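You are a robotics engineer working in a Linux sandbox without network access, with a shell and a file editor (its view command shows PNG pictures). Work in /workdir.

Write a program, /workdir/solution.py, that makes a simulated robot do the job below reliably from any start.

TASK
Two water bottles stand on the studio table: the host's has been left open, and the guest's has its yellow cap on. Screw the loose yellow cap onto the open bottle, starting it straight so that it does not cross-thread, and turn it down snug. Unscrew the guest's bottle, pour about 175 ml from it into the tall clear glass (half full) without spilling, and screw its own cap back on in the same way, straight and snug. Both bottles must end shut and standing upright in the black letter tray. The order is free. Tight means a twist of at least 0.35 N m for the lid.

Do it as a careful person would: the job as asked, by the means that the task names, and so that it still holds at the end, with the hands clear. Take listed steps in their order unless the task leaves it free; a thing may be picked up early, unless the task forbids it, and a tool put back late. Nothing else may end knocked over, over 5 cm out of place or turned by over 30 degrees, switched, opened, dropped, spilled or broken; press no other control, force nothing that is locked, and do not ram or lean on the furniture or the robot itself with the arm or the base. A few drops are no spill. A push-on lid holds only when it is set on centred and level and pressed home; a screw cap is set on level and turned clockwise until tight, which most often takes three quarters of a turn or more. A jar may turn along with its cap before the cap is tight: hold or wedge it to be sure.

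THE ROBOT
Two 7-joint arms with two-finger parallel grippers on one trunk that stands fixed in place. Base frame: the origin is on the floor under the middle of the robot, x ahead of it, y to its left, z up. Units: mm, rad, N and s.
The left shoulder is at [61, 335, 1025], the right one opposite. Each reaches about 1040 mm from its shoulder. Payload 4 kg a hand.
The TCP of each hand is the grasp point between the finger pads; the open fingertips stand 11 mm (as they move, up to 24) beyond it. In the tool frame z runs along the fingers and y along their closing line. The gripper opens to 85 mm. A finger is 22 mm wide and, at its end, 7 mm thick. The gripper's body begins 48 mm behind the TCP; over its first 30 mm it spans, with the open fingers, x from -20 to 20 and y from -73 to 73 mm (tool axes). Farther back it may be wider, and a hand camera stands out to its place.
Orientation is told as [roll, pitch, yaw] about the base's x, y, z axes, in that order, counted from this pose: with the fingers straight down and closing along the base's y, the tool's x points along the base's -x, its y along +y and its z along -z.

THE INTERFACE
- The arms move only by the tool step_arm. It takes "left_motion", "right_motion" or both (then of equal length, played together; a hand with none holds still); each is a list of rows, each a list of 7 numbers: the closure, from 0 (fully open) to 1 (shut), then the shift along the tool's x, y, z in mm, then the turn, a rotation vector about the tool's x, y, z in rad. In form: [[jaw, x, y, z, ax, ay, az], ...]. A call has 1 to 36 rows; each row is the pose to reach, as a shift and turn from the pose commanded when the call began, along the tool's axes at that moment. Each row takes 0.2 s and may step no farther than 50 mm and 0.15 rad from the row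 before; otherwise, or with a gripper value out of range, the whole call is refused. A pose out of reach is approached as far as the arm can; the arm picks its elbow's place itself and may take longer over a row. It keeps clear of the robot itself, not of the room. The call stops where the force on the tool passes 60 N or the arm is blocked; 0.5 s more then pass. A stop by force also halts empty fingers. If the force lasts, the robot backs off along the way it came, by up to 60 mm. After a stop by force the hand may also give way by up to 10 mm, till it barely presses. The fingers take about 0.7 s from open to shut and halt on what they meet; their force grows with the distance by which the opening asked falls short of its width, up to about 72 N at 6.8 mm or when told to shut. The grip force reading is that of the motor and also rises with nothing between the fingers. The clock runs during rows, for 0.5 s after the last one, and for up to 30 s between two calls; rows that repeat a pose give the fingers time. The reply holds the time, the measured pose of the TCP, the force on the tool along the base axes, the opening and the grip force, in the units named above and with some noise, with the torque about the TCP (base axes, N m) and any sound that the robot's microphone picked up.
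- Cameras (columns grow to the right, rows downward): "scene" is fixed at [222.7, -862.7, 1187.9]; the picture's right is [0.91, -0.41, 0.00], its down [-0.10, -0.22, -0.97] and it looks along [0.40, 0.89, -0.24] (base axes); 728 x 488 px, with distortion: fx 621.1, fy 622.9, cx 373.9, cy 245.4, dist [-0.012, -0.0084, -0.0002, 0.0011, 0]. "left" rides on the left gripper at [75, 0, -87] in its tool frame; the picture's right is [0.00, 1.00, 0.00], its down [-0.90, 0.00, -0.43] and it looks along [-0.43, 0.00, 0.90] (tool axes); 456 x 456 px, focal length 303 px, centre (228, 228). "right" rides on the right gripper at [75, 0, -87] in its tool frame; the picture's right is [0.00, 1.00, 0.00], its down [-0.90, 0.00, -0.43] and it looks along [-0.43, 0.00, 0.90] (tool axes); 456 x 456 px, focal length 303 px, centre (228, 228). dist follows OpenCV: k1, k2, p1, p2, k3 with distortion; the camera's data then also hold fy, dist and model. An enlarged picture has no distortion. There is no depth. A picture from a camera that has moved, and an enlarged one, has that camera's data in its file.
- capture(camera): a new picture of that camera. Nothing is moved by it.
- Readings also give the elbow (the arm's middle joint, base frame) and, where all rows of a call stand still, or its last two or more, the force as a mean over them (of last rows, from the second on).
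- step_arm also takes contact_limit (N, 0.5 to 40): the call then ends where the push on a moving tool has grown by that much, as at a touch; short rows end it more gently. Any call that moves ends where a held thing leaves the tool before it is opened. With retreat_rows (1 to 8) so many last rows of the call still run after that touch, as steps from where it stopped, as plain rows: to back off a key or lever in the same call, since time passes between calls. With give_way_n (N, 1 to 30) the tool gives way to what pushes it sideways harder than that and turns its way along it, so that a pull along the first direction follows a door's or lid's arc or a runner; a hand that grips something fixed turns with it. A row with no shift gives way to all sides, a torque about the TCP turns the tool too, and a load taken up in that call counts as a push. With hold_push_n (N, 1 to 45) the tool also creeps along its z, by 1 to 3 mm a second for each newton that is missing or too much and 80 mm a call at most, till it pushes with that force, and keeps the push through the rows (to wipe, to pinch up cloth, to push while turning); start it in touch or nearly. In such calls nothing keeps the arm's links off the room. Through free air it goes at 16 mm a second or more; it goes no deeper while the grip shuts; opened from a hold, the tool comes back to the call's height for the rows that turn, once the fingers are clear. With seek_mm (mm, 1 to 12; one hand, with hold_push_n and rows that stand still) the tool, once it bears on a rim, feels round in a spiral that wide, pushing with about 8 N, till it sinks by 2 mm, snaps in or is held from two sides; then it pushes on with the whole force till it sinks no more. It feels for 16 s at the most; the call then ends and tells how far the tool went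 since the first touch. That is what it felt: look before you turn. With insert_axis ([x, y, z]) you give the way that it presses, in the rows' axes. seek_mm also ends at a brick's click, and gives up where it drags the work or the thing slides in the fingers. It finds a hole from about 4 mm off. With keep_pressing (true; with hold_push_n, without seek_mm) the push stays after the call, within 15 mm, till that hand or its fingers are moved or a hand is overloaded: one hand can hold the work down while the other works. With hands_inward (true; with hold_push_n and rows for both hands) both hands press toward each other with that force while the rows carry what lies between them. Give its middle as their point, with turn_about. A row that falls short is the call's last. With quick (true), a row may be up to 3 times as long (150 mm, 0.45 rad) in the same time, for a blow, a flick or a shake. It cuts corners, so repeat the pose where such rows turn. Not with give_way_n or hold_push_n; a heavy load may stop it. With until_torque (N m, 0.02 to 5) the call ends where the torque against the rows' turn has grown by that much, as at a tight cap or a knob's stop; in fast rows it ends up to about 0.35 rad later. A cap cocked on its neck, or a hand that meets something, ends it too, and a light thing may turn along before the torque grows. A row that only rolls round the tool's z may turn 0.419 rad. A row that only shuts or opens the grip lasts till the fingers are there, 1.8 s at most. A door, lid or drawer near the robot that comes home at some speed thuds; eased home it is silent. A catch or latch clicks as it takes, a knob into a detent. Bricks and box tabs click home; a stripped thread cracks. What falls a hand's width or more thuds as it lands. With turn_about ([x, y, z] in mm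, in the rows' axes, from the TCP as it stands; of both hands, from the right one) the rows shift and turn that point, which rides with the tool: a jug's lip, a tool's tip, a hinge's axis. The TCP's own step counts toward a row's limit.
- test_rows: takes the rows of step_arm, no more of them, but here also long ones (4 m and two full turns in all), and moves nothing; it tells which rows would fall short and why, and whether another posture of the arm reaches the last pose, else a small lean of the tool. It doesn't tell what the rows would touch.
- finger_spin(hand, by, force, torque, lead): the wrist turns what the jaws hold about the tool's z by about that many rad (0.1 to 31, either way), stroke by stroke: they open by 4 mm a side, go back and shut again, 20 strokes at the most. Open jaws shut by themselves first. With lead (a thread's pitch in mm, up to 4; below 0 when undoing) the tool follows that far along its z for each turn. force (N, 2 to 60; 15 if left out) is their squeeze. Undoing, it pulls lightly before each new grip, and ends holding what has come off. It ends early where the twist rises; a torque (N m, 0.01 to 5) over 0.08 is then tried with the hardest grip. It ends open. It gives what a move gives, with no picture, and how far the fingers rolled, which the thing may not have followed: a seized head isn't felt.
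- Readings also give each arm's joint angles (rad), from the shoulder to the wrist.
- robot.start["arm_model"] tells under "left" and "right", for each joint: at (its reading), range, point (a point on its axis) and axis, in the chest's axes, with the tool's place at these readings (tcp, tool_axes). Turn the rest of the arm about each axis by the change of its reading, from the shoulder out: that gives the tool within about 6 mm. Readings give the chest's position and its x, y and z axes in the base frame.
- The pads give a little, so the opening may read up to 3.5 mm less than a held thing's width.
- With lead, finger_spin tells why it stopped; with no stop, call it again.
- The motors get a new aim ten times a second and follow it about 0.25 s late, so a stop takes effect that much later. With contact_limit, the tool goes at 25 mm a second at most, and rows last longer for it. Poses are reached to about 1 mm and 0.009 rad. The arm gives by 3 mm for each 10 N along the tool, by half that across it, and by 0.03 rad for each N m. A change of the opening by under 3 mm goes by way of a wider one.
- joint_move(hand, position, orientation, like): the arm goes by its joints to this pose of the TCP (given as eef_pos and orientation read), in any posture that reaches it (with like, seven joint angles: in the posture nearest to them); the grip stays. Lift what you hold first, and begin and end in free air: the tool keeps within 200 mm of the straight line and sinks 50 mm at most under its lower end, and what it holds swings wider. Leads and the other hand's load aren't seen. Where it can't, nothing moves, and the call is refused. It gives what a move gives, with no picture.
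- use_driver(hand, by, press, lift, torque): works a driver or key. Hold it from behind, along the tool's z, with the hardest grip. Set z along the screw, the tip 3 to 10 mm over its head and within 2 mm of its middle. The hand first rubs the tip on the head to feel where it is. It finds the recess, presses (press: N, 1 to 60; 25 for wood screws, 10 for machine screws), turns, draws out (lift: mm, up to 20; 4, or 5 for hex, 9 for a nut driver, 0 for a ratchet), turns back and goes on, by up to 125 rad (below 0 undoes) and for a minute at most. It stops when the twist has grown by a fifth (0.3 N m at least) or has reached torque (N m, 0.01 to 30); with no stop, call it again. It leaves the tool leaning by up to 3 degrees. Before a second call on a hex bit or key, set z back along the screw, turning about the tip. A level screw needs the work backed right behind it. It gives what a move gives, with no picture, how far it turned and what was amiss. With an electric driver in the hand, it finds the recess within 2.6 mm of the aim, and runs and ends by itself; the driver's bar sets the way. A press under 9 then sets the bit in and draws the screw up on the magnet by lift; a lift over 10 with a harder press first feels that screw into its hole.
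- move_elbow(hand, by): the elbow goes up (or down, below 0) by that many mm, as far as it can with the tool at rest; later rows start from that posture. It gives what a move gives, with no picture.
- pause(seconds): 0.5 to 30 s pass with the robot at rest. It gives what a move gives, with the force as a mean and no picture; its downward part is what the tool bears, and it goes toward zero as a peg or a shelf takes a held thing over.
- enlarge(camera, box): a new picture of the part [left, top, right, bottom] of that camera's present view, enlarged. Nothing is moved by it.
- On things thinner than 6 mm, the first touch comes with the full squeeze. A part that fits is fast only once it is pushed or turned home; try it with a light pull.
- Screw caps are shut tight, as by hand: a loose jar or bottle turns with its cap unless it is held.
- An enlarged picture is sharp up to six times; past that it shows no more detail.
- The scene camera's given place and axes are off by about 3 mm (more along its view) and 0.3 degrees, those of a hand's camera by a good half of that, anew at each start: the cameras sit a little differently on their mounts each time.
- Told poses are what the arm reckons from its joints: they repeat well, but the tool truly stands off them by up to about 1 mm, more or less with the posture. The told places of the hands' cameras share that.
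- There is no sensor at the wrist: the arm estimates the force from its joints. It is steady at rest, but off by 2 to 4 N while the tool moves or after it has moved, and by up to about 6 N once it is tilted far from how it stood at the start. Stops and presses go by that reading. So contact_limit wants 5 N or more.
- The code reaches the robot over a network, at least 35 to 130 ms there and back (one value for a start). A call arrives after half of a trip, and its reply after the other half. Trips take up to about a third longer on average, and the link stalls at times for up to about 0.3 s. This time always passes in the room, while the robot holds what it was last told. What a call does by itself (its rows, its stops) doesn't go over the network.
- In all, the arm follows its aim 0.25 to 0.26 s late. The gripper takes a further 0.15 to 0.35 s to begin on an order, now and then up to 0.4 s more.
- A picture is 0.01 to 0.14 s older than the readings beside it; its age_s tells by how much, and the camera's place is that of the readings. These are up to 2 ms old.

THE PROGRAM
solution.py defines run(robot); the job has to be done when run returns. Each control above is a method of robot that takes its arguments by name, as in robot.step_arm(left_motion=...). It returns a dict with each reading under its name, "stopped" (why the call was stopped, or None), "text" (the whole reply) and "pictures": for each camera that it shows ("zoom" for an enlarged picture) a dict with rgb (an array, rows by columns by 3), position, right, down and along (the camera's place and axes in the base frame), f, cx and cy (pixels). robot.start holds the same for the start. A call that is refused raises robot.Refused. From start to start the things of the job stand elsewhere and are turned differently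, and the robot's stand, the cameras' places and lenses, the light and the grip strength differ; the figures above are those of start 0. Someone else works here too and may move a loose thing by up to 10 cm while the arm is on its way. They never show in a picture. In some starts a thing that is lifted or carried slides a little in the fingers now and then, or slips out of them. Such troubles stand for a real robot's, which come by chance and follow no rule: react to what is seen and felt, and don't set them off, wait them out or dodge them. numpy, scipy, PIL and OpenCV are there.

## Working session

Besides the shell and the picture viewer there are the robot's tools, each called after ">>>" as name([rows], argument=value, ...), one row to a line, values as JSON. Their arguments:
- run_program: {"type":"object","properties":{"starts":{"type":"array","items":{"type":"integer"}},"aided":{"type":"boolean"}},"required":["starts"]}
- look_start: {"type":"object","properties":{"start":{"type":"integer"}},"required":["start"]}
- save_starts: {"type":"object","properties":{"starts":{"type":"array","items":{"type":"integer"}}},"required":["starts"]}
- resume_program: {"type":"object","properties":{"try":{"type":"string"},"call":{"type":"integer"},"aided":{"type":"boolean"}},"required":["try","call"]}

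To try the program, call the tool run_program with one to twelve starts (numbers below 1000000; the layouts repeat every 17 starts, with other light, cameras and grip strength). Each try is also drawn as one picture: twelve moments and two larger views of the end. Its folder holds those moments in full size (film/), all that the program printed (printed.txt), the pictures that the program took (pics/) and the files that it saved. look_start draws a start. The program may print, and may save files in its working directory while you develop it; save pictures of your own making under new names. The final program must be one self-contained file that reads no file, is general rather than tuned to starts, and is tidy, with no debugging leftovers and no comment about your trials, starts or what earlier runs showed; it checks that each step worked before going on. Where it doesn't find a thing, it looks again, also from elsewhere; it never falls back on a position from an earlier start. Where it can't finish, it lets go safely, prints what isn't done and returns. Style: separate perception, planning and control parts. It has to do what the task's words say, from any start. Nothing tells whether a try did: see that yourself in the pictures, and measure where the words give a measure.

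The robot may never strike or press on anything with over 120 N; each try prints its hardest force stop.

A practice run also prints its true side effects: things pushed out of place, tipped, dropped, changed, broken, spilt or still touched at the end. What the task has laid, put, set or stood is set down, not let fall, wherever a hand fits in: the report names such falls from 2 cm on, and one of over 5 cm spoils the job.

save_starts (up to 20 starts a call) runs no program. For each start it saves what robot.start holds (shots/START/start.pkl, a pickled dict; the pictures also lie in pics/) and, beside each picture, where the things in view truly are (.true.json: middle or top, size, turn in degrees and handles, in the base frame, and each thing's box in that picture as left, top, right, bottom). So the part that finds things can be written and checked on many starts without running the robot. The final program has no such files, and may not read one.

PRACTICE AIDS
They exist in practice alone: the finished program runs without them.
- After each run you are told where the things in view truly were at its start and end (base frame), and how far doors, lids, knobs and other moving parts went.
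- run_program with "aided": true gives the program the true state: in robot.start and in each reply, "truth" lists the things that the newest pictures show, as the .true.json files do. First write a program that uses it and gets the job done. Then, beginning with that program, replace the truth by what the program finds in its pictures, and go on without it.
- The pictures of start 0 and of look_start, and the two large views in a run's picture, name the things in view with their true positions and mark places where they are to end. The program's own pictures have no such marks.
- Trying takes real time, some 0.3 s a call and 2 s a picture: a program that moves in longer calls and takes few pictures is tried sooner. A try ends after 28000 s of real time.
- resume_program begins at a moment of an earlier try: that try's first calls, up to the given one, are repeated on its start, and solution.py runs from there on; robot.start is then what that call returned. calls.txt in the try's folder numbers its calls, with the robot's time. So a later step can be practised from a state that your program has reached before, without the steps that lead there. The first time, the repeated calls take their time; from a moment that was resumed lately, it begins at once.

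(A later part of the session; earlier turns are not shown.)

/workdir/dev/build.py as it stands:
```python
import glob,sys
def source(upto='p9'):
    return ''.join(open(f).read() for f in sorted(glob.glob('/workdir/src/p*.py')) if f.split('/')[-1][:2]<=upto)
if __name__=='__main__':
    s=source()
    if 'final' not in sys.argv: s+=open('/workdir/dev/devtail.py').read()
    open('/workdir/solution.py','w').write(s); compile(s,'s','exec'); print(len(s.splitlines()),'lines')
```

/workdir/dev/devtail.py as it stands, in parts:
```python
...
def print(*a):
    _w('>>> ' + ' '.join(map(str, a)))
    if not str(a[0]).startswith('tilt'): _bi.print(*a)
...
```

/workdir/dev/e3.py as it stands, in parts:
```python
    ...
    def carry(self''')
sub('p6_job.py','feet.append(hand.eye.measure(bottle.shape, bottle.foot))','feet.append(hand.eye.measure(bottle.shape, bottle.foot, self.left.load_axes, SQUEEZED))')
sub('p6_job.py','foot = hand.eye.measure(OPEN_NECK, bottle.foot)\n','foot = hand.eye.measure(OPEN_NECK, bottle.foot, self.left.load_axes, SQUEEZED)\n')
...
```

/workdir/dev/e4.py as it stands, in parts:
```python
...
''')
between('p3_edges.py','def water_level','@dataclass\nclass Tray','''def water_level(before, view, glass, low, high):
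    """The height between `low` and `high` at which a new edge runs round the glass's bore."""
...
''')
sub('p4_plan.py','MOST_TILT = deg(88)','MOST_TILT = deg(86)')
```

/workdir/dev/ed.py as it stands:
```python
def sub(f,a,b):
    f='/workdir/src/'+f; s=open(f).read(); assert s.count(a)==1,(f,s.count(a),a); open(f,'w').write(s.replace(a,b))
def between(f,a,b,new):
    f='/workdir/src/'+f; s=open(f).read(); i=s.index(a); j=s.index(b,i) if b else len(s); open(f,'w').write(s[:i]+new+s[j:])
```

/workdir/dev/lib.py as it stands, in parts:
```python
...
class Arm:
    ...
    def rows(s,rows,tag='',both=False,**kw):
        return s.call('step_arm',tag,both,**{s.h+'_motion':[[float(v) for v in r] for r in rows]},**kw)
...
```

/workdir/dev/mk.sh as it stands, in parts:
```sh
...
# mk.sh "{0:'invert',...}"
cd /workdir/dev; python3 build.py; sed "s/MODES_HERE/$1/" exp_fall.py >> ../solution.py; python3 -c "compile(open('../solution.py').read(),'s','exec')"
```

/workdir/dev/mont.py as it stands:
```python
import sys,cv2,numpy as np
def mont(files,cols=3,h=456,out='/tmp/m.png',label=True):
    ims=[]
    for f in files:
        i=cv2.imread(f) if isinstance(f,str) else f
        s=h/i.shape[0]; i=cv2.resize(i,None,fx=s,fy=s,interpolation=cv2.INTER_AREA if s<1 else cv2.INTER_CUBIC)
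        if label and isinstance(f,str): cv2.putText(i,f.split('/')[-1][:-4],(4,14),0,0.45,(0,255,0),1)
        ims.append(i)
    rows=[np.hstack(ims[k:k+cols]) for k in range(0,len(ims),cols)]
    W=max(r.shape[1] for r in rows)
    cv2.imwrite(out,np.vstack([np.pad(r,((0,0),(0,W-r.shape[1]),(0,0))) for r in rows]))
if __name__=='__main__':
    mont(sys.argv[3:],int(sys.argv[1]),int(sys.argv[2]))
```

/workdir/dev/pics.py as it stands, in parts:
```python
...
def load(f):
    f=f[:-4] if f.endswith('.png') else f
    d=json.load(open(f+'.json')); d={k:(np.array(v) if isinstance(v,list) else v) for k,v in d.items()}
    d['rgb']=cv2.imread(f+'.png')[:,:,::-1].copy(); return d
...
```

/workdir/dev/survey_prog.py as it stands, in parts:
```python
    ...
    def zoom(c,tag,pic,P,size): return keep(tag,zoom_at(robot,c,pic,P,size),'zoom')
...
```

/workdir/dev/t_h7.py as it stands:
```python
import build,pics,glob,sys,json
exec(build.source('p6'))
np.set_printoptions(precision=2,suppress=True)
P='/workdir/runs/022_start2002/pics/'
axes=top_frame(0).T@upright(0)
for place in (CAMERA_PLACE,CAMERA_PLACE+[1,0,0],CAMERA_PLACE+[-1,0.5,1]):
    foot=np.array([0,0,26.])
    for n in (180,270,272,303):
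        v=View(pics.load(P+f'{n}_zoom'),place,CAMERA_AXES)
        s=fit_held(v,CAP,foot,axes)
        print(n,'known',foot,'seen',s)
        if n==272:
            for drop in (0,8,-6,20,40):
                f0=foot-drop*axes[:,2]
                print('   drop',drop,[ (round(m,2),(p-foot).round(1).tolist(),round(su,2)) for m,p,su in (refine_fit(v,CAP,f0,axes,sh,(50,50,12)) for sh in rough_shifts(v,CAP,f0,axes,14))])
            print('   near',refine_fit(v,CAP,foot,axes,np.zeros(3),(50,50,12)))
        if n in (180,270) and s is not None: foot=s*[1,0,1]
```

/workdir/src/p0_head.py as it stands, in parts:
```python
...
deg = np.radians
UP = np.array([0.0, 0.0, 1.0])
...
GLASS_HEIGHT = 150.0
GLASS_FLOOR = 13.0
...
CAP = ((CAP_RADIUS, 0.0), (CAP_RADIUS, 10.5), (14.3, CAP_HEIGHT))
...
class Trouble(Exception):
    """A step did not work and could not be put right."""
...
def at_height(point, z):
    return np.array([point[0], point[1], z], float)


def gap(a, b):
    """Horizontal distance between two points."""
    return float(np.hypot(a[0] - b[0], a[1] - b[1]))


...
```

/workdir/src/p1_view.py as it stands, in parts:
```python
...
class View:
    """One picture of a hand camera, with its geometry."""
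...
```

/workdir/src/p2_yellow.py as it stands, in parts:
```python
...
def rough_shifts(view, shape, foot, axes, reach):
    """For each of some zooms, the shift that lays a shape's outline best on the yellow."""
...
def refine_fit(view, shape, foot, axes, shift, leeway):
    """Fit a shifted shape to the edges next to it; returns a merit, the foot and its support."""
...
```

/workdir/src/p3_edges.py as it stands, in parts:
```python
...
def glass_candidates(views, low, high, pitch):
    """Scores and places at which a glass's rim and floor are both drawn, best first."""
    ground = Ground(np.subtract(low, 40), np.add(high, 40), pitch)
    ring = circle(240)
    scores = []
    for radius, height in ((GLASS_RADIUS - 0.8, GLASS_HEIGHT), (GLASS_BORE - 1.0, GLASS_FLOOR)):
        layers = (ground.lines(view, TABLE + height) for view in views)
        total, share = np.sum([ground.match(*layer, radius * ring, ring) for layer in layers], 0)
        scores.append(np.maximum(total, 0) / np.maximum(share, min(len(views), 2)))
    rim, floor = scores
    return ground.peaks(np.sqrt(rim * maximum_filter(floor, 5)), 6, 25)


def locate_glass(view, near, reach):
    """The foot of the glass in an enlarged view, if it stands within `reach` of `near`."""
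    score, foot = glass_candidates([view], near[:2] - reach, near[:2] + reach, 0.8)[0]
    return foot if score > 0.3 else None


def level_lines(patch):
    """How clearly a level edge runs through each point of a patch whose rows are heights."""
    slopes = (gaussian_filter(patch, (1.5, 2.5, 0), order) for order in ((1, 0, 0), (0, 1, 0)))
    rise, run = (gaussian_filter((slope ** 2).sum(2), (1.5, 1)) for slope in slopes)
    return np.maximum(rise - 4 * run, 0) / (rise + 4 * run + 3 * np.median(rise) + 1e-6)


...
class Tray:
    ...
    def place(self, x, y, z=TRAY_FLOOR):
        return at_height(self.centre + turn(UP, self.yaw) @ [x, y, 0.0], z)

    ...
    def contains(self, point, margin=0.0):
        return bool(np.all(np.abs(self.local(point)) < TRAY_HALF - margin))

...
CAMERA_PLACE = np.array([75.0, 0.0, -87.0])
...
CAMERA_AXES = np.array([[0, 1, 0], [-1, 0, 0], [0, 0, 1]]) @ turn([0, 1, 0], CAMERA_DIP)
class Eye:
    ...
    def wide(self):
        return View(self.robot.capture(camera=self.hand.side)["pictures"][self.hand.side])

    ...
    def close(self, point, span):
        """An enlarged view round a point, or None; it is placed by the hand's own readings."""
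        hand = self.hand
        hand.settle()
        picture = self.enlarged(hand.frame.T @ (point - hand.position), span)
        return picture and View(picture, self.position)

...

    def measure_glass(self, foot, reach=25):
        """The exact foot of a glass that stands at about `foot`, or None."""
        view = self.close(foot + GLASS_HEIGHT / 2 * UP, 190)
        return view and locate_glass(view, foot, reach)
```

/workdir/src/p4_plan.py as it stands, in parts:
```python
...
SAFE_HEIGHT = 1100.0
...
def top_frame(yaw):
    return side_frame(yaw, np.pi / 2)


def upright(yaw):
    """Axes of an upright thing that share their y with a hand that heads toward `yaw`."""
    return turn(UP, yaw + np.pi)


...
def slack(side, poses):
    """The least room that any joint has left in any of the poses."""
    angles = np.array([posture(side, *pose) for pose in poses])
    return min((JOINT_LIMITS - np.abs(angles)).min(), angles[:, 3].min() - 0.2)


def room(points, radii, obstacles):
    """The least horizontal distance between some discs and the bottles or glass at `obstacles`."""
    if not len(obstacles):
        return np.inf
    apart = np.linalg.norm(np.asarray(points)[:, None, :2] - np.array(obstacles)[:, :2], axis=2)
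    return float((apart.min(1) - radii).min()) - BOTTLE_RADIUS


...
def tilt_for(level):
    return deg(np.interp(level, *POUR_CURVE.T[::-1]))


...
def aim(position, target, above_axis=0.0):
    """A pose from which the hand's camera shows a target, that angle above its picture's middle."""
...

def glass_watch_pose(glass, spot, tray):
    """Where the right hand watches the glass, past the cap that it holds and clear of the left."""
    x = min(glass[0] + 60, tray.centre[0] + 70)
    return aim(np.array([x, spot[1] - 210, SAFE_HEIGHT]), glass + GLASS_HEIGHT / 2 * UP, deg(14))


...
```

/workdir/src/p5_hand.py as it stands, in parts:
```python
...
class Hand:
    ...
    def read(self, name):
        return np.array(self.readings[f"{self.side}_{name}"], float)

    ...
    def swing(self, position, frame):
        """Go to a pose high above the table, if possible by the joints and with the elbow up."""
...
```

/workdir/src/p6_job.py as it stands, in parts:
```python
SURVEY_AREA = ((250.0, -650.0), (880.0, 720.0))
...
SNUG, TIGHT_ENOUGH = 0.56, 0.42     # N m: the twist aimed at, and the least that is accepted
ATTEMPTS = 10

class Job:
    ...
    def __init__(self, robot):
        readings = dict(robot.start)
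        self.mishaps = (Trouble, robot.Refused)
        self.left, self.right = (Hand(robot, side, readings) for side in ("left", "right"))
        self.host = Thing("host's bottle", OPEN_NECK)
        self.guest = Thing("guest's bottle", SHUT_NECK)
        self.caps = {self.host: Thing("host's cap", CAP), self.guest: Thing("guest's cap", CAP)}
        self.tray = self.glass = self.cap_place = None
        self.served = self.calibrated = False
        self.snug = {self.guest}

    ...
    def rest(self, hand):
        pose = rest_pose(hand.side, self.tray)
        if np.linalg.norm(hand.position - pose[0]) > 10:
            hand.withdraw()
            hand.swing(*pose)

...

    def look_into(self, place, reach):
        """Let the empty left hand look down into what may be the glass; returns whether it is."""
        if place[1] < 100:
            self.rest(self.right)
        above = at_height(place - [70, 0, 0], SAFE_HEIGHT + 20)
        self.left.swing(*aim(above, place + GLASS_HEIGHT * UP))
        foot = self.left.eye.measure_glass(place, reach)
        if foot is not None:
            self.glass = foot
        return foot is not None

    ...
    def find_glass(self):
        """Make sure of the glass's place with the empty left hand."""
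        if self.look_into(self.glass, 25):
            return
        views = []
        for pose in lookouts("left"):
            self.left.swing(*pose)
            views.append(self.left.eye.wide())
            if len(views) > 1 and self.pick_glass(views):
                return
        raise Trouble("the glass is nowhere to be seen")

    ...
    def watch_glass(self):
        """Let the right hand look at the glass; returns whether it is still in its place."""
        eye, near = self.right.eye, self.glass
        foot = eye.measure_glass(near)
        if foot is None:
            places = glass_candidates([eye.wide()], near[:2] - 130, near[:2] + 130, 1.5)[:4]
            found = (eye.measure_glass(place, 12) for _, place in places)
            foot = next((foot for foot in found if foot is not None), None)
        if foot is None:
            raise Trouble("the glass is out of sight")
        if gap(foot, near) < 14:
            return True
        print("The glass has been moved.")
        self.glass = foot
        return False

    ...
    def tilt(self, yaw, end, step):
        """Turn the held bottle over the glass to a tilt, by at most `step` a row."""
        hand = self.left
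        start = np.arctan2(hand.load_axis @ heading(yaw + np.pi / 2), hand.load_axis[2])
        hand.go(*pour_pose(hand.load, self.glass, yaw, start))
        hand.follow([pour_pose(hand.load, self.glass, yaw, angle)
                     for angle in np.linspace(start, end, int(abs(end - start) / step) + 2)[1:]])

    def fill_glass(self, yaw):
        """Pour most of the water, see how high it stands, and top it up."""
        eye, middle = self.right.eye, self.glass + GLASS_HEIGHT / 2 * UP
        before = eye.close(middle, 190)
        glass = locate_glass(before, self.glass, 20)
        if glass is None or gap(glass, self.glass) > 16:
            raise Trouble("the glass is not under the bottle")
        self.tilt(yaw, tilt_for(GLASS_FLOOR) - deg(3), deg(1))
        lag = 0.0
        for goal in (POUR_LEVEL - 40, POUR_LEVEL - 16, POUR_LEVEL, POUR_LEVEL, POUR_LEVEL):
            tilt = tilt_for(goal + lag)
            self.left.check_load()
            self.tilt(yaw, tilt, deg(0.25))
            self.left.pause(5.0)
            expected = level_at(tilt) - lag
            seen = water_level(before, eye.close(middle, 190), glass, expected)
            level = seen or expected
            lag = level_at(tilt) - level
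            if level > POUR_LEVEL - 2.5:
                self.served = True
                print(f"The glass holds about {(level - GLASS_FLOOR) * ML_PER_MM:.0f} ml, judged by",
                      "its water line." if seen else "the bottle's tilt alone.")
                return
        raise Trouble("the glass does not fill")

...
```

```bash
cd /workdir/runs; python3 - <<'EOF'
import glob,re,collections
S=collections.defaultdict(list)
for f in sorted(glob.glob('0[12]*/log.txt')):
    if f.startswith('023'): continue
    L=open(f).read().split('\n'); full=False
    for i,l in enumerate(L):
        if 'fill_glass/tilt' in l or 'glass holds' in l: full=True
        if l.strip().startswith('glass_candidates') and 'enlarge' in L[i-1]:
            who=L[i-1].split()[1]
            k='look_into' if 'look_into' in who else 'watch' if 'watch' in who else 'fill' if 'fill' in who else 'old'
            S[k,full].append((float(l.split()[1][:4]),f.split('/')[0]))
for k,v in S.items():
    v.sort(); print(k,len(v),v[:30 if k[1] else 5],'median',v[len(v)//2][0])
EOF
cat ../dev/exp_fall.py
```

```text
('old', False) 14 [(0.55, '012_start3'), (0.56, '011_start3'), (0.56, '012_start3'), (0.57, '010_start3'), (0.57, '012_start3')] median 0.65
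('watch', False) 58 [(0.2, '017_start13'), (0.25, '017_start13'), (0.37, '018_start10'), (0.37, '019_start13'), (0.58, '014_start13')] median 0.66
('look_into', False) 248 [(0.13, '017_start12'), (0.56, '014_start3'), (0.56, '019_start13'), (0.56, '019_start13'), (0.57, '013_start3')] median 0.67
('fill', False) 34 [(0.34, '018_start10'), (0.56, '015_start123'), (0.57, '015_start121'), (0.58, '014_start7'), (0.59, '017_start12')] median 0.62
('look_into', True) 13 [(0.47, '013_start3'), (0.48, '013_start3'), (0.48, '013_start3'), (0.49, '013_start3'), (0.54, '018_start6'), (0.64, '013_start4'), (0.64, '013_start4'), (0.65, '013_start4'), (0.65, '015_start111'), (0.66, '013_start4'), (0.68, '013_start5'), (0.68, '013_start5'), (0.69, '013_start5')] median 0.64

_KEYS = {0:446.5,1:429.3,2:353.0,3:436.3,4:413.5,5:439.4,6:367.9,7:350.5,8:435.8,9:419.2,10:445.9,11:405.7,12:342.1,13:455.1,14:437.6,15:432.8,16:355.3}
_MODES = MODES_HERE
_real_run = _run
def _after(cls, name, n, act, cond=lambda *a: True):
    f = getattr(cls, name); c = [0]
    def w(self, *a, **k):
        r = f(self, *a, **k)
        if cond(self, *a):
            c[0] += 1
            if c[0] == n: print('INJECT after', name); act(self)
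        return r
    setattr(cls, name, w)
def _before(cls, name, n, act, cond=lambda *a: True):
    f = getattr(cls, name); c = [0]
    def w(self, *a, **k):
        if cond(self, *a):
            c[0] += 1
            if c[0] == n: print('INJECT before', name); act(self)
        return f(self, *a, **k)
    setattr(cls, name, w)
def _drop(hand, jaw=0.3):
    hand.robot.step_arm(**{hand.side + '_motion': [[jaw, 0, 0, 0, 0, 0, 0]] * 3})
    hand.robot.pause(seconds=1.5)
    hand.play([(hand.position, hand.frame)] * 3)
def _in(name): return name in [f.name for f in _tb.extract_stack()]
def _run(robot):
    s = min(_KEYS, key=lambda k: abs(_KEYS[k] - robot.start['left_eef_pos'][0])); mode = _MODES[s]; print('MODE', s, mode)
    R = lambda h, *a: h.side == 'right'
    if mode in ('invert', 'edge'):
        def flip(job):
            cap = job.caps[job.host]; job.come_over(job.right, cap)
            if mode == 'edge':
                place, yaw = plan_turn_over(job.cap_place, job.tray, job.obstacles()); h = job.right
                h.move_cap(cap, place, yaw); place = cap.foot
                lying, raised, pressed = (quarter_turn(place + z * UP, yaw, False) for z in (6.5, 32, CAP_RADIUS - 7))
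                h.go(lying[0][0] + 4 * UP, lying[0][1]); h.creep(*lying[0]); h.set_jaw(ON_CAP); h.go(*raised[0]); h.follow(raised[1:]); h.feel(*pressed[-1]); h.set_jaw(LOOSE_ON_CAP); h.release(ROUND_CAP)
                h.go(h.position + 60 * UP); h.go(h.position + 60 * UP, top_frame(yaw))
            else: job.right.move_cap(cap, *plan_turn_over(job.cap_place, job.tray, job.obstacles())); job.right.roll_over(cap.foot)
            job.right.withdraw(); cap.lost = True; raise Trouble('injected')
        _before(Job, 'pick_cap', 1, flip)
    if mode == 'hover': _before(Hand, 'check_load', 1, _drop, lambda h: _in('seat_cap'))
    if mode == 'hover2': _before(Hand, 'check_load', 3, _drop, lambda h: _in('seat_cap'))
    if mode == 'high': _after(Hand, 'swing', 1, _drop, lambda h, *a: _in('seat_cap'))
    if mode == 'off': _after(Hand, 'feel', 1, _drop, lambda h, *a: _in('unscrew') and not _in('creep'))
    if mode == 'offhigh': _after(Hand, 'withdraw', 1, _drop, lambda h, *a: _in('unscrew'))
    if mode == 'watch': _after(Job, 'tilt', 3, lambda j: _drop(j.right))
    if mode == 'beside':
        def act(h): h.go(h.position + [-45, -25, -80]); _drop(h)
        _after(Hand, 'swing', 1, act, lambda h, *a: _in('seat_cap'))
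    if mode == 'moved':
        def act(j):
            j.host.foot = j.host.foot + [-60, -70, 0]; j.caps[j.host].foot = j.caps[j.host].foot + [20, -90, 0]
            j.guest.foot = j.guest.foot + [80, 40, 0]; j.glass = j.glass + [-70, 60, 0]; j.tray = Tray(j.tray.centre + [30, 60, 0], j.tray.yaw + 0.1)
        _after(Job, 'survey', 1, act)
    if mode == 'glass':
        def act(j): j.glass = j.glass + [60, 60, 0]
        _before(Job, 'bring_to_glass', 1, act)
    if mode == 'late':
        def act(d):
            def f(j):
                t = [j.host, j.caps[j.host], j.guest][d]; t.foot = t.foot + [[-30, -70, 0], [10, -70, 0], [-60, 30, 0]][d]
            return f
        _after(Job, 'home_in', 1, act(0), lambda j, h, t, *a: t is j.host)
        _after(Job, 'home_in', 1, act(1), lambda j, h, t, *a: t is j.caps[j.host])
        _after(Job, 'home_in', 1, act(2), lambda j, h, t, *a: t is j.guest)
    if mode == 'bottle': _after(Job, 'lift', 1, lambda j: _drop(j.left, 0.1))
    if mode == 'bycap': _after(Job, 'lift', 2, lambda j: _drop(j.left, 0.1))
    if mode in ('far', 'farleft'):
        def put(job):
            h = job.right; p = job.tray.place(60, 20) if mode == 'far' else job.tray.place(0, 40)
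            f = top_frame(bearing(SHOULDERS['right'], p) - 1.2); h.swing(*overhead('right', p, f))
            if mode == 'far': h.go(p + 60 * UP, f)
            else: h.go(p + [0, 0, 110], f); h.go(job.tray.place(60, 125) + 75 * UP, turn(heading(bearing(SHOULDERS['right'], p) - np.pi / 2), 0.5) @ f)
            _drop(h)
        _before(Job, 'seat_cap', 1, put)
    if mode == 'swing':
        def act(j): h = j.right; h.go((h.position + at_height(j.host.foot, SAFE_HEIGHT)) / 2); _drop(h)
        _before(Job, 'seat_cap', 1, act)
    _real_run(robot)
```

```bash
cd /workdir/dev; cat > /tmp/e.py <<'EOF'
import sys; sys.path.insert(0,'/workdir/dev')
from ed import *
sub('p3_edges.py',"maximum_filter(floor, 5)), 6, 25)","maximum_filter(floor, 5)), 30, 25)")
between('p3_edges.py','def locate_glass','def level_lines','''def locate_glass(view, near, reach):
    """How well an enlarged view shows the glass within `reach` of `near`, and its foot there."""
    return glass_candidates([view], near[:2] - reach, near[:2] + reach, 0.8)[0]


''')
between('p3_edges.py','    def measure_glass',None,'''    def close_on_glass(self, foot):
        return self.close(foot + GLASS_HEIGHT / 2 * UP, 190)

    def measure_glass(self, places, reach, least_score):
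        """The exact foot of the glass if it stands within `reach` of one of some places, or None."""
        views = ((self.close_on_glass(place), place) for place in places)
        fits = [locate_glass(view, place, reach) for view, place in views if view]
        score, foot = max(fits, key=lambda fit: fit[0], default=(0.0, None))
        return foot if score > least_score else None
''')
sub('p4_plan.py','def glass_watch_pose','''def glass_look_pose(glass):
    """Where the left hand looks down into the glass."""
    return aim(at_height(glass - [70, 0, 0], SAFE_HEIGHT + 20), glass + GLASS_HEIGHT * UP)


def glass_watch_pose''')
sub('p6_job.py','ATTEMPTS = 10','''EMPTY_GLASS, WET_GLASS = 0.42, 0.28     # the least scores for the glass: water blurs its floor
ATTEMPTS = 10''')
sub('p6_job.py',"        self.served = self.calibrated = False\n","        self.glass_score = EMPTY_GLASS\n        self.served = self.calibrated = False\n")
between('p6_job.py','    def look_into','        views = []\n','''    def look_into(self, place):
        """Let the empty left hand look down into what may be the glass; returns whether it is."""
        if place[1] < 100:
            self.rest(self.right)
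        self.left.swing(*glass_look_pose(place))
        foot = self.left.eye.measure_glass([place], 25, self.glass_score)
        if foot is not None:
            self.glass = foot
        return foot is not None

    def pick_glass(self, views):
        """Look closely at what is most like the glass in some views; returns whether it is found.

        It has to show at a slant too, because from straight above a mug draws the same circles.
        """
        eye, bottles = self.left.eye, [self.host.foot, self.guest.foot]
        places = [foot for _, foot in glass_candidates(views, *SURVEY_AREA, 1.5)
                  if room([foot], 0, bottles) > 20 and not self.tray.contains(foot)
                  and slack("left", [glass_look_pose(foot)]) > 0.05]
        foot = eye.measure_glass(places[:15], 12, self.glass_score)
        return foot is not None and gap(foot, eye.position) > 150 and self.look_into(foot)

    def find_glass(self):
        """Make sure of the glass's place with the empty left hand."""
        if self.look_into(self.glass):
            return
''')
sub('p6_job.py','''        foot = eye.measure_glass(near)
        if foot is None:
            places = glass_candidates([eye.wide()], near[:2] - 130, near[:2] + 130, 1.5)[:4]
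            found = (eye.measure_glass(place, 12) for _, place in places)
            foot = next((foot for foot in found if foot is not None), None)
''','''        foot = eye.measure_glass([near], 25, self.glass_score)
        if foot is None:
            peaks = glass_candidates([eye.wide()], near[:2] - 130, near[:2] + 130, 1.5)[:8]
            foot = eye.measure_glass([place for _, place in peaks], 12, self.glass_score)
''')
sub('p6_job.py','''        eye, middle = self.right.eye, self.glass + GLASS_HEIGHT / 2 * UP
        before = eye.close(middle, 190)
        glass = locate_glass(before, self.glass, 20)
        if glass is None or gap(glass, self.glass) > 16:
            raise Trouble("the glass is not under the bottle")
        self.tilt(yaw, tilt_for(GLASS_FLOOR) - deg(3), deg(1))
        lag = 0.0
''','''        eye = self.right.eye
        before = eye.close_on_glass(self.glass)
        score, glass = locate_glass(before, self.glass, 20)
        if score < self.glass_score or gap(glass, self.glass) > 16:
            raise Trouble("the glass is not under the bottle")
        self.tilt(yaw, tilt_for(GLASS_FLOOR) - deg(3), deg(1))
        self.glass_score, lag = WET_GLASS, 0.0
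''')
sub('p6_job.py',"eye.close(middle, 190), glass","eye.close_on_glass(self.glass), glass")
EOF
python3 /tmp/e.py; python3 t_h7.py; cat ../runs/022_start2002/pics/272_zoom.json
```

```text
180 known [ 0.  0. 26.] seen None
270 known [ 0.  0. 26.] seen [-0.7  -1.69 26.68]
272 known [-0.7  -0.   26.68] seen [-1.26 -1.74 27.61]
   drop 0 [(np.float64(0.36), [-7.5, -1.8, 14.2], np.float64(0.46)), (np.float64(0.58), [-0.6, -1.7, 0.9], np.float64(0.64)), (np.float64(0.4), [-0.0, -0.4, -0.2], np.float64(0.55)), (np.float64(0.39), [0.1, -0.5, -0.4], np.float64(0.54)), (np.float64(0.46), [6.3, -1.7, -12.3], np.float64(0.54))]
   drop 8 [(np.float64(0.5), [0.9, -1.5, 30.4], np.float64(0.56)), (np.float64(0.38), [-5.5, -1.8, 6.2], np.float64(0.55)), (np.float64(0.38), [-5.5, -1.8, 6.2], np.float64(0.55)), (np.float64(0.57), [-0.6, -1.7, 0.9], np.float64(0.64)), (np.float64(0.38), [-0.2, -0.4, -0.0], np.float64(0.52))]
   drop -6 [(np.float64(0.41), [-5.6, -1.8, 6.3], np.float64(0.58)), (np.float64(0.4), [0.0, -0.4, -0.3], np.float64(0.56)), (np.float64(0.4), [0.1, -0.4, -0.3], np.float64(0.54)), (np.float64(0.47), [6.3, -1.7, -12.3], np.float64(0.55)), (np.float64(0.46), [6.3, -1.7, -12.3], np.float64(0.53))]
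   drop 20 [(np.float64(0.5), [0.8, -1.5, 30.5], np.float64(0.54)), (np.float64(0.5), [0.9, -1.5, 30.4], np.float64(0.54)), (np.float64(0.5), [0.9, -1.5, 30.3], np.float64(0.55)), (np.float64(0.35), [-5.5, -1.8, 6.1], np.float64(0.54)), (np.float64(0.56), [-0.6, -1.8, 0.9], np.float64(0.65))]
   drop 40 [(np.float64(0.26), [-8.7, -3.5, 52.9], np.float64(0.42)), (np.float64(0.26), [-7.5, -0.3, 50.0], np.float64(0.38)), (np.float64(0.49), [0.8, -1.5, 30.5], np.float64(0.54)), (np.float64(0.49), [0.8, -1.5, 30.6], np.float64(0.54)), (np.float64(0.49), [0.8, -1.5, 30.5], np.float64(0.54))]
   near (np.float64(0.3979680953501898), array([-0.82, -0.41, 26.61]), np.float64(0.5416666666666666))
303 known [-0.7  -0.   26.68] seen [-1.31 -1.75 27.61]
180 known [ 0.  0. 26.] seen None
270 known [ 0.  0. 26.] seen [ 0.3  -1.68 26.68]
272 known [ 0.3  -0.   26.68] seen [-0.26 -1.74 27.61]
   drop 0 [(np.float64(0.36), [-7.5, -1.8, 14.2], np.float64(0.46)), (np.float64(0.58), [-0.6, -1.7, 0.9], np.float64(0.64)), (np.float64(0.4), [-0.0, -0.4, -0.2], np.float64(0.54)), (np.float64(0.39), [0.1, -0.5, -0.4], np.float64(0.53)), (np.float64(0.46), [6.3, -1.7, -12.3], np.float64(0.54))]
   drop 8 [(np.float64(0.49), [0.9, -1.5, 30.4], np.float64(0.56)), (np.float64(0.38), [-5.6, -1.8, 6.2], np.float64(0.54)), (np.float64(0.38), [-5.5, -1.8, 6.2], np.float64(0.55)), (np.float64(0.57), [-0.6, -1.7, 0.9], np.float64(0.64)), (np.float64(0.38), [-0.2, -0.4, -0.0], np.float64(0.52))]
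   drop -6 [(np.float64(0.41), [-5.6, -1.8, 6.3], np.float64(0.58)), (np.float64(0.4), [0.1, -0.4, -0.3], np.float64(0.56)), (np.float64(0.4), [0.1, -0.4, -0.3], np.float64(0.54)), (np.float64(0.47), [6.3, -1.7, -12.3], np.float64(0.55)), (np.float64(0.46), [6.3, -1.7, -12.4], np.float64(0.53))]
   drop 20 [(np.float64(0.5), [0.8, -1.5, 30.5], np.float64(0.54)), (np.float64(0.5), [0.9, -1.5, 30.4], np.float64(0.54)), (np.float64(0.5), [0.9, -1.5, 30.4], np.float64(0.55)), (np.float64(0.35), [-5.5, -1.8, 6.1], np.float64(0.53)), (np.float64(0.56), [-0.6, -1.8, 0.9], np.float64(0.65))]
   drop 40 [(np.float64(0.26), [-8.5, -3.5, 52.6], np.float64(0.43)), (np.float64(0.25), [-7.5, -0.3, 50.0], np.float64(0.38)), (np.float64(0.49), [0.8, -1.5, 30.5], np.float64(0.54)), (np.float64(0.49), [0.8, -1.5, 30.6], np.float64(0.54)), (np.float64(0.49), [0.8, -1.5, 30.6], np.float64(0.54))]
   near (np.float64(0.3977505759766178), array([ 0.19, -0.41, 26.58]), np.float64(0.5333333333333333))
303 known [ 0.3  -0.   26.68] seen [-0.31 -1.75 27.61]
180 known [ 0.  0. 26.] seen None
270 known [ 0.  0. 26.] seen [-1.7  -1.19 27.68]
272 known [-1.7  -0.   27.68] seen [-2.26 -1.24 28.61]
   drop 0 [(np.float64(0.4), [-5.7, -1.3, 6.3], np.float64(0.57)), (np.float64(0.58), [-0.6, -1.2, 0.9], np.float64(0.64)), (np.float64(0.58), [-0.6, -1.2, 0.9], np.float64(0.64)), (np.float64(0.39), [0.1, 0.0, -0.4], np.float64(0.53)), (np.float64(0.46), [6.3, -1.2, -12.3], np.float64(0.54))]
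   drop 8 [(np.float64(0.49), [0.9, -1.0, 30.4], np.float64(0.56)), (np.float64(0.35), [-7.5, -1.3, 14.3], np.float64(0.46)), (np.float64(0.38), [-5.6, -1.3, 6.2], np.float64(0.55)), (np.float64(0.38), [-0.1, 0.1, -0.1], np.float64(0.52)), (np.float64(0.38), [-0.1, 0.1, -0.1], np.float64(0.52))]
   drop -6 [(np.float64(0.41), [-5.6, -1.3, 6.3], np.float64(0.58)), (np.float64(0.58), [-0.6, -1.2, 0.9], np.float64(0.64)), (np.float64(0.4), [0.1, 0.1, -0.3], np.float64(0.56)), (np.float64(0.47), [6.3, -1.2, -12.3], np.float64(0.55)), (np.float64(0.46), [6.3, -1.2, -12.3], np.float64(0.53))]
   drop 20 [(np.float64(0.5), [0.8, -1.0, 30.5], np.float64(0.54)), (np.float64(0.5), [0.9, -1.0, 30.4], np.float64(0.55)), (np.float64(0.5), [0.9, -1.0, 30.4], np.float64(0.55)), (np.float64(0.35), [-5.5, -1.3, 6.1], np.float64(0.53)), (np.float64(0.56), [-0.6, -1.3, 0.9], np.float64(0.65))]
   drop 40 [(np.float64(0.26), [-7.3, 0.2, 49.7], np.float64(0.38)), (np.float64(0.25), [-7.2, 0.2, 49.4], np.float64(0.36)), (np.float64(0.49), [0.8, -1.0, 30.6], np.float64(0.54)), (np.float64(0.49), [0.8, -1.0, 30.6], np.float64(0.54)), (np.float64(0.49), [0.8, -1.0, 30.6], np.float64(0.54))]
   near (np.float64(0.39681159393245286), array([-1.73,  0.07, 27.47]), np.float64(0.5333333333333333))
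303 known [-1.7  -0.   27.68] seen [-2.31 -1.25 28.61]
{"position": [447.9, -51.5, 1094.4], "right": [-0.0161, 0.9999, -0.0022], "down": [0.9006, 0.0155, 0.4343], "along": [0.4343, 0.005, -0.9007], "f": 933.7, "cx": 243.4, "cy": 73.9, "age_s": 0.034}
```

```bash
cd /workdir/dev; cat > t_h8.py <<'EOF'
import build,pics,glob,sys,json,time,pickle
exec(build.source('p6'))
from multiprocessing import Pool
np.set_printoptions(precision=1,suppress=True)
axes=top_frame(0).T@upright(0)
def files():
    out=[]
    for f in sorted(glob.glob('/workdir/runs/02[02]_*/pics/*zoom.json')):
        j=json.load(open(f))
        if abs(j['f']-933.7)<60 and abs(j['cx']-243)<25 and abs(j['cy']-74)<40 and j['along'][2]<-0.88 and j['along'][2]>-0.92: out.append(f[:-5])
    return out
def one(f):
    v=View(pics.load(f),CAMERA_PLACE,CAMERA_AXES); foot=np.array([0,0,26.]); fits=[]
    for drop in (0,8,-6,20,40):
        f0=foot-drop*axes[:,2]
        fits+=[(drop,m,p-foot,su) for m,p,su in (refine_fit(v,CAP,f0,axes,sh,(50,50,12)) for sh in rough_shifts(v,CAP,f0,axes,14))]
    return f,fits
if __name__=='__main__':
    fs=files(); print(len(fs)); t=time.time()
    R=Pool(2).map(one,fs); pickle.dump(R,open('/tmp/h8.pkl','wb')); print(time.time()-t)
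EOF
OMP_NUM_THREADS=1 python3 t_h8.py; cat > t_h9.py <<'EOF'
import pickle,numpy as np
np.set_printoptions(precision=1,suppress=True)
R=pickle.load(open('/tmp/h8.pkl','rb')); rows=[]
for f,fits in R:
    b=max(fits,key=lambda x:x[1]); others=[x for x in fits if np.linalg.norm(x[2]-b[2])>3]
    o=max(others,key=lambda x:x[1]) if others else (0,0,np.zeros(3),0)
    hits=sum(np.linalg.norm(x[2]-b[2])<0.6 for x in fits); h0=sum(np.linalg.norm(x[2]-b[2])<0.6 for x in fits if x[0]==0)
    rows.append((b[1]-o[1],f[14:],f'best m{b[1]:.2f} s{b[3]:.2f} {b[2]} hits {hits} h0 {h0} | other m{o[1]:.2f} s{o[3]:.2f} {o[2]}',h0,b[2]))
for r in sorted(rows,key=lambda r:r[0])[:16]: print(f'{r[0]:.2f}',r[1],r[2])
print('missed at drop 0:'); 
for r in rows:
    if r[3]==0 or np.linalg.norm(r[4])>4: print(f'{r[0]:.2f}',r[1],r[2])
EOF
python3 t_h9.py
```

```text
225
139.82650184631348
0.00 020_start1013/pics/144_zoom best m0.57 s0.68 [ 6.3 -0.7 -7.7] hits 6 h0 2 | other m0.57 s0.60 [-0.5 -0.8 -0.2]
0.00 022_start2002/pics/160_zoom best m0.57 s0.61 [-0.4  1.  -2.4] hits 3 h0 1 | other m0.56 s0.66 [ 4.5  1.  -7.6]
0.01 020_start1009/pics/147_zoom best m0.59 s0.78 [ 5.6  0.1 -5.3] hits 5 h0 2 | other m0.58 s0.63 [-0.8  0.1  1.6]
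0.01 022_start2009/pics/146_zoom best m0.57 s0.69 [ 5.4 -0.6 -5.6] hits 6 h0 2 | other m0.56 s0.61 [-1.5 -0.5  2.1]
0.01 022_start2008/pics/144_zoom best m0.57 s0.70 [ 6.3 -2.4 -7.1] hits 6 h0 2 | other m0.56 s0.62 [-0.1 -2.5 -0.2]
0.01 020_start1008/pics/226_zoom best m0.57 s0.60 [-0.8 -1.5 -0.6] hits 3 h0 1 | other m0.56 s0.67 [ 5.9 -1.3 -7.8]
0.01 022_start2006/pics/143_zoom best m0.56 s0.60 [-0.  -1.9 -1. ] hits 3 h0 1 | other m0.55 s0.72 [ 6.  -1.9 -7.4]
0.01 020_start1009/pics/153_zoom best m0.59 s0.78 [ 5.5  0.1 -5.3] hits 6 h0 2 | other m0.58 s0.63 [-0.8  0.   1.6]
0.01 022_start2002/pics/152_zoom best m0.58 s0.68 [ 4.6  1.  -7.6] hits 6 h0 2 | other m0.56 s0.62 [-0.4  1.  -2.4]
0.01 020_start1010/pics/147_zoom best m0.59 s0.78 [ 6.   0.6 -7.6] hits 6 h0 2 | other m0.58 s0.64 [-0.2  0.6 -1. ]
0.02 020_start1010/pics/145_zoom best m0.60 s0.77 [ 6.1  0.6 -7.7] hits 6 h0 2 | other m0.58 s0.64 [-0.1  0.6 -1.1]
0.02 020_start1014/pics/168_zoom best m0.57 s0.64 [-0.   0.3  0.2] hits 3 h0 1 | other m0.55 s0.67 [ 4.9  0.4 -5.1]
0.02 022_start2006/pics/145_zoom best m0.57 s0.62 [-0.  -1.9 -1. ] hits 3 h0 1 | other m0.55 s0.71 [ 5.9 -1.9 -7.4]
0.02 020_start1009/pics/145_zoom best m0.60 s0.79 [ 5.5  0.1 -5.3] hits 6 h0 2 | other m0.58 s0.62 [-0.8  0.1  1.6]
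0.02 020_start1014/pics/163_zoom best m0.57 s0.65 [-0.   0.3  0.3] hits 3 h0 1 | other m0.55 s0.63 [ 4.9  0.4 -5.2]
0.02 022_start2002/pics/154_zoom best m0.56 s0.62 [-0.4  1.  -2.4] hits 3 h0 1 | other m0.53 s0.62 [ 4.6  1.  -7.7]
missed at drop 0:
0.08 020_start1003/pics/141_zoom best m0.57 s0.61 [-0.3  0.2  2.2] hits 3 h0 0 | other m0.49 s0.59 [ 6.6 -0.1 -5.6]
0.08 020_start1003/pics/149_zoom best m0.57 s0.61 [-0.3  0.2  2.1] hits 3 h0 0 | other m0.49 s0.60 [ 6.7 -0.1 -5.7]
0.10 020_start1004/pics/171_zoom best m0.56 s0.59 [-0.8 -0.3 -4.8] hits 4 h0 2 | other m0.46 s0.57 [  6.6  -0.8 -12.6]
0.15 020_start1004/pics/173_zoom best m0.55 s0.59 [-0.8 -0.3 -4.8] hits 6 h0 2 | other m0.40 s0.51 [-5.8 -0.1  0.3]
0.13 020_start1004/pics/178_zoom best m0.55 s0.59 [-0.9 -0.3 -4.8] hits 6 h0 2 | other m0.42 s0.53 [  6.6  -0.8 -12.7]
0.03 020_start1005/pics/148_zoom best m0.59 s0.70 [ 6.4 -0.9 -7.9] hits 6 h0 2 | other m0.56 s0.61 [-0.6 -1.  -0.3]
0.05 020_start1005/pics/150_zoom best m0.61 s0.73 [ 6.5 -0.9 -7.9] hits 6 h0 2 | other m0.56 s0.61 [-0.6 -1.  -0.3]
0.05 020_start1005/pics/156_zoom best m0.61 s0.72 [ 6.4 -0.9 -7.8] hits 6 h0 2 | other m0.56 s0.60 [-0.6 -1.  -0.3]
0.18 020_start1006/pics/086_zoom best m0.58 s0.62 [ 0.5 -0.9 -4.9] hits 4 h0 2 | other m0.40 s0.54 [-4.7 -0.9  0.4]
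0.21 020_start1006/pics/088_zoom best m0.60 s0.62 [ 0.5 -0.9 -5. ] hits 4 h0 2 | other m0.39 s0.53 [-4.6 -0.9  0.3]
0.06 020_start1006/pics/097_zoom best m0.59 s0.63 [ 0.6 -0.9 -5.1] hits 4 h0 2 | other m0.53 s0.65 [ 0.5 -1.5 75.4]
0.08 020_start1006/pics/099_zoom best m0.59 s0.62 [ 0.7 -0.8 -5.3] hits 4 h0 2 | other m0.51 s0.58 [ 0.8 -1.3 24.2]
0.21 020_start1006/pics/189_zoom best m0.57 s0.64 [ 1.4 -0.8 -5.8] hits 3 h0 1 | other m0.37 s0.42 [  9.1  -0.9 -13.8]
0.18 020_start1006/pics/261_zoom best m0.61 s0.65 [ 1.5 -0.9 -6.1] hits 3 h0 1 | other m0.43 s0.54 [ 2.5  0.3 73.5]
0.08 020_start1006/pics/263_zoom best m0.58 s0.63 [ 1.2 -0.8 -5.6] hits 3 h0 1 | other m0.50 s0.55 [ 2.7 -1.3 23.1]
0.14 020_start1007/pics/273_zoom best m0.58 s0.62 [-0.6 -0.2 -4.1] hits 6 h0 2 | other m0.45 s0.52 [  6.2  -0.2 -16.7]
0.05 020_start1007/pics/275_zoom best m0.56 s0.62 [-0.6 -0.2 -4. ] hits 5 h0 1 | other m0.51 s0.57 [-0.1  0.5 25.9]
0.08 020_start1008/pics/228_zoom best m0.64 s0.75 [ 5.9 -1.4 -7.7] hits 6 h0 2 | other m0.56 s0.60 [-0.7 -1.4 -0.7]
0.04 020_start1008/pics/234_zoom best m0.62 s0.76 [ 5.9 -1.4 -7.7] hits 6 h0 2 | other m0.58 s0.62 [-0.8 -1.4 -0.6]
0.02 020_start1009/pics/145_zoom best m0.60 s0.79 [ 5.5  0.1 -5.3] hits 6 h0 2 | other m0.58 s0.62 [-0.8  0.1  1.6]
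0.01 020_start1009/pics/147_zoom best m0.59 s0.78 [ 5.6  0.1 -5.3] hits 5 h0 2 | other m0.58 s0.63 [-0.8  0.1  1.6]
0.01 020_start1009/pics/153_zoom best m0.59 s0.78 [ 5.5  0.1 -5.3] hits 6 h0 2 | other m0.58 s0.63 [-0.8  0.   1.6]
0.02 020_start1010/pics/145_zoom best m0.60 s0.77 [ 6.1  0.6 -7.7] hits 6 h0 2 | other m0.58 s0.64 [-0.1  0.6 -1.1]
0.01 020_start1010/pics/147_zoom best m0.59 s0.78 [ 6.   0.6 -7.6] hits 6 h0 2 | other m0.58 s0.64 [-0.2  0.6 -1. ]
0.00 020_start1013/pics/144_zoom best m0.57 s0.68 [ 6.3 -0.7 -7.7] hits 6 h0 2 | other m0.57 s0.60 [-0.5 -0.8 -0.2]
0.05 020_start1013/pics/146_zoom best m0.61 s0.72 [ 6.3 -0.7 -7.7] hits 6 h0 2 | other m0.56 s0.60 [-0.5 -0.7 -0.3]
0.04 020_start1013/pics/152_zoom best m0.62 s0.72 [ 6.3 -0.7 -7.6] hits 6 h0 2 | other m0.58 s0.63 [-0.5 -0.7 -0.3]
0.09 022_start2001/pics/097_zoom best m0.51 s0.61 [-0.8 -1.  -4.7] hits 6 h0 2 | other m0.42 s0.48 [  6.9  -1.1 -12.5]
0.06 022_start2001/pics/099_zoom best m0.55 s0.60 [-0.9 -1.  -4.6] hits 6 h0 2 | other m0.49 s0.61 [-4.7 -1.9 31.2]
0.08 022_start2001/pics/147_zoom best m0.66 s0.76 [ 6.1 -0.3 -9. ] hits 5 h0 2 | other m0.57 s0.61 [-0.7 -0.3 -1.8]
0.08 022_start2001/pics/149_zoom best m0.66 s0.75 [ 6.2 -0.3 -8.9] hits 5 h0 2 | other m0.57 s0.62 [-0.7 -0.4 -1.6]
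0.08 022_start2001/pics/155_zoom best m0.65 s0.76 [ 6.1 -0.3 -8.8] hits 6 h0 2 | other m0.58 s0.63 [-0.6 -0.3 -1.7]
0.01 022_start2002/pics/152_zoom best m0.58 s0.68 [ 4.6  1.  -7.6] hits 6 h0 2 | other m0.56 s0.62 [-0.4  1.  -2.4]
0.08 022_start2003/pics/170_zoom best m0.56 s0.60 [-0.2 -0.5 -6.4] hits 3 h0 1 | other m0.48 s0.56 [  6.9  -0.6 -13.7]
0.07 022_start2003/pics/172_zoom best m0.56 s0.61 [-0.2 -0.5 -6.4] hits 3 h0 1 | other m0.49 s0.56 [  6.9  -0.7 -13.7]
0.07 022_start2003/pics/177_zoom best m0.56 s0.61 [-0.2 -0.5 -6.4] hits 3 h0 1 | other m0.48 s0.57 [  6.9  -0.7 -13.7]
0.06 022_start2004/pics/140_zoom best m0.62 s0.72 [ 7.1  0.4 -9.6] hits 4 h0 2 | other m0.56 s0.60 [ 0.2  0.3 -2.1]
0.04 022_start2004/pics/142_zoom best m0.62 s0.73 [ 7.1  0.3 -9.6] hits 4 h0 2 | other m0.59 s0.62 [ 0.2  0.3 -2.1]
0.05 022_start2004/pics/148_zoom best m0.62 s0.72 [ 7.1  0.3 -9.5] hits 4 h0 2 | other m0.57 s0.61 [ 0.2  0.4 -2.2]
0.07 022_start2007/pics/139_zoom best m0.55 s0.57 [-0.4  0.2 -4.1] hits 6 h0 2 | other m0.48 s0.57 [  6.7  -0.3 -11.6]
0.08 022_start2007/pics/141_zoom best m0.56 s0.61 [-0.4  0.2 -4.1] hits 5 h0 2 | other m0.48 s0.57 [  6.8  -0.3 -11.6]
0.09 022_start2007/pics/147_zoom best m0.56 s0.61 [-0.4  0.2 -4.1] hits 6 h0 2 | other m0.48 s0.57 [  6.8  -0.3 -11.7]
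0.01 022_start2008/pics/144_zoom best m0.57 s0.70 [ 6.3 -2.4 -7.1] hits 6 h0 2 | other m0.56 s0.62 [-0.1 -2.5 -0.2]
0.06 022_start2008/pics/146_zoom best m0.63 s0.80 [ 6.2 -2.5 -7. ] hits 5 h0 2 | other m0.57 s0.62 [-0.1 -2.5 -0.2]
0.08 022_start2008/pics/152_zoom best m0.64 s0.80 [ 6.3 -2.5 -7.1] hits 6 h0 2 | other m0.56 s0.61 [-0.1 -2.5 -0.1]
0.16 022_start2008/pics/264_zoom best m0.57 s0.62 [ 1.8  0.3 -3.7] hits 6 h0 2 | other m0.41 s0.50 [-2.8  0.5  1.2]
0.07 022_start2009/pics/144_zoom best m0.60 s0.73 [ 5.4 -0.5 -5.6] hits 6 h0 2 | other m0.54 s0.57 [-1.5 -0.5  2.1]
0.01 022_start2009/pics/146_zoom best m0.57 s0.69 [ 5.4 -0.6 -5.6] hits 6 h0 2 | other m0.56 s0.61 [-1.5 -0.5  2.1]
0.03 022_start2009/pics/152_zoom best m0.58 s0.71 [ 5.3 -0.6 -5.4] hits 6 h0 2 | other m0.56 s0.60 [-1.6 -0.5  2.2]
0.04 022_start2011/pics/169_zoom best m0.60 s0.70 [  6.8  -0.3 -10.9] hits 3 h0 1 | other m0.56 s0.60 [-0.2 -0.3 -3.6]
0.06 022_start2012/pics/146_zoom best m0.57 s0.60 [-0.5 -0.2  2.4] hits 3 h0 0 | other m0.51 s0.62 [ 6.4 -0.2 -5.3]
0.07 022_start2012/pics/148_zoom best m0.57 s0.60 [-0.5 -0.2  2.4] hits 3 h0 0 | other m0.50 s0.61 [ 6.4 -0.2 -5.3]
```

```bash
cd /workdir/dev; grep -nE "^ *(27[0-3]|15[2-4])\b" ../runs/022_start2002/calls.txt | cut -c1-200; python3 mont.py 5 330 ../runs/022_start2002/pics/{152,270,272}_zoom.png ../runs/020_start1006/pics/{097,099}_zoom.png
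```

```text
152:152 252.8 s enlarge
153:153 254.3 s step_arm
154:154 265.7 s joint_move
270:270 490.6 s step_arm
271:271 491.7 s pause
272:272 492.5 s step_arm
273:273 493.5 s pause
```

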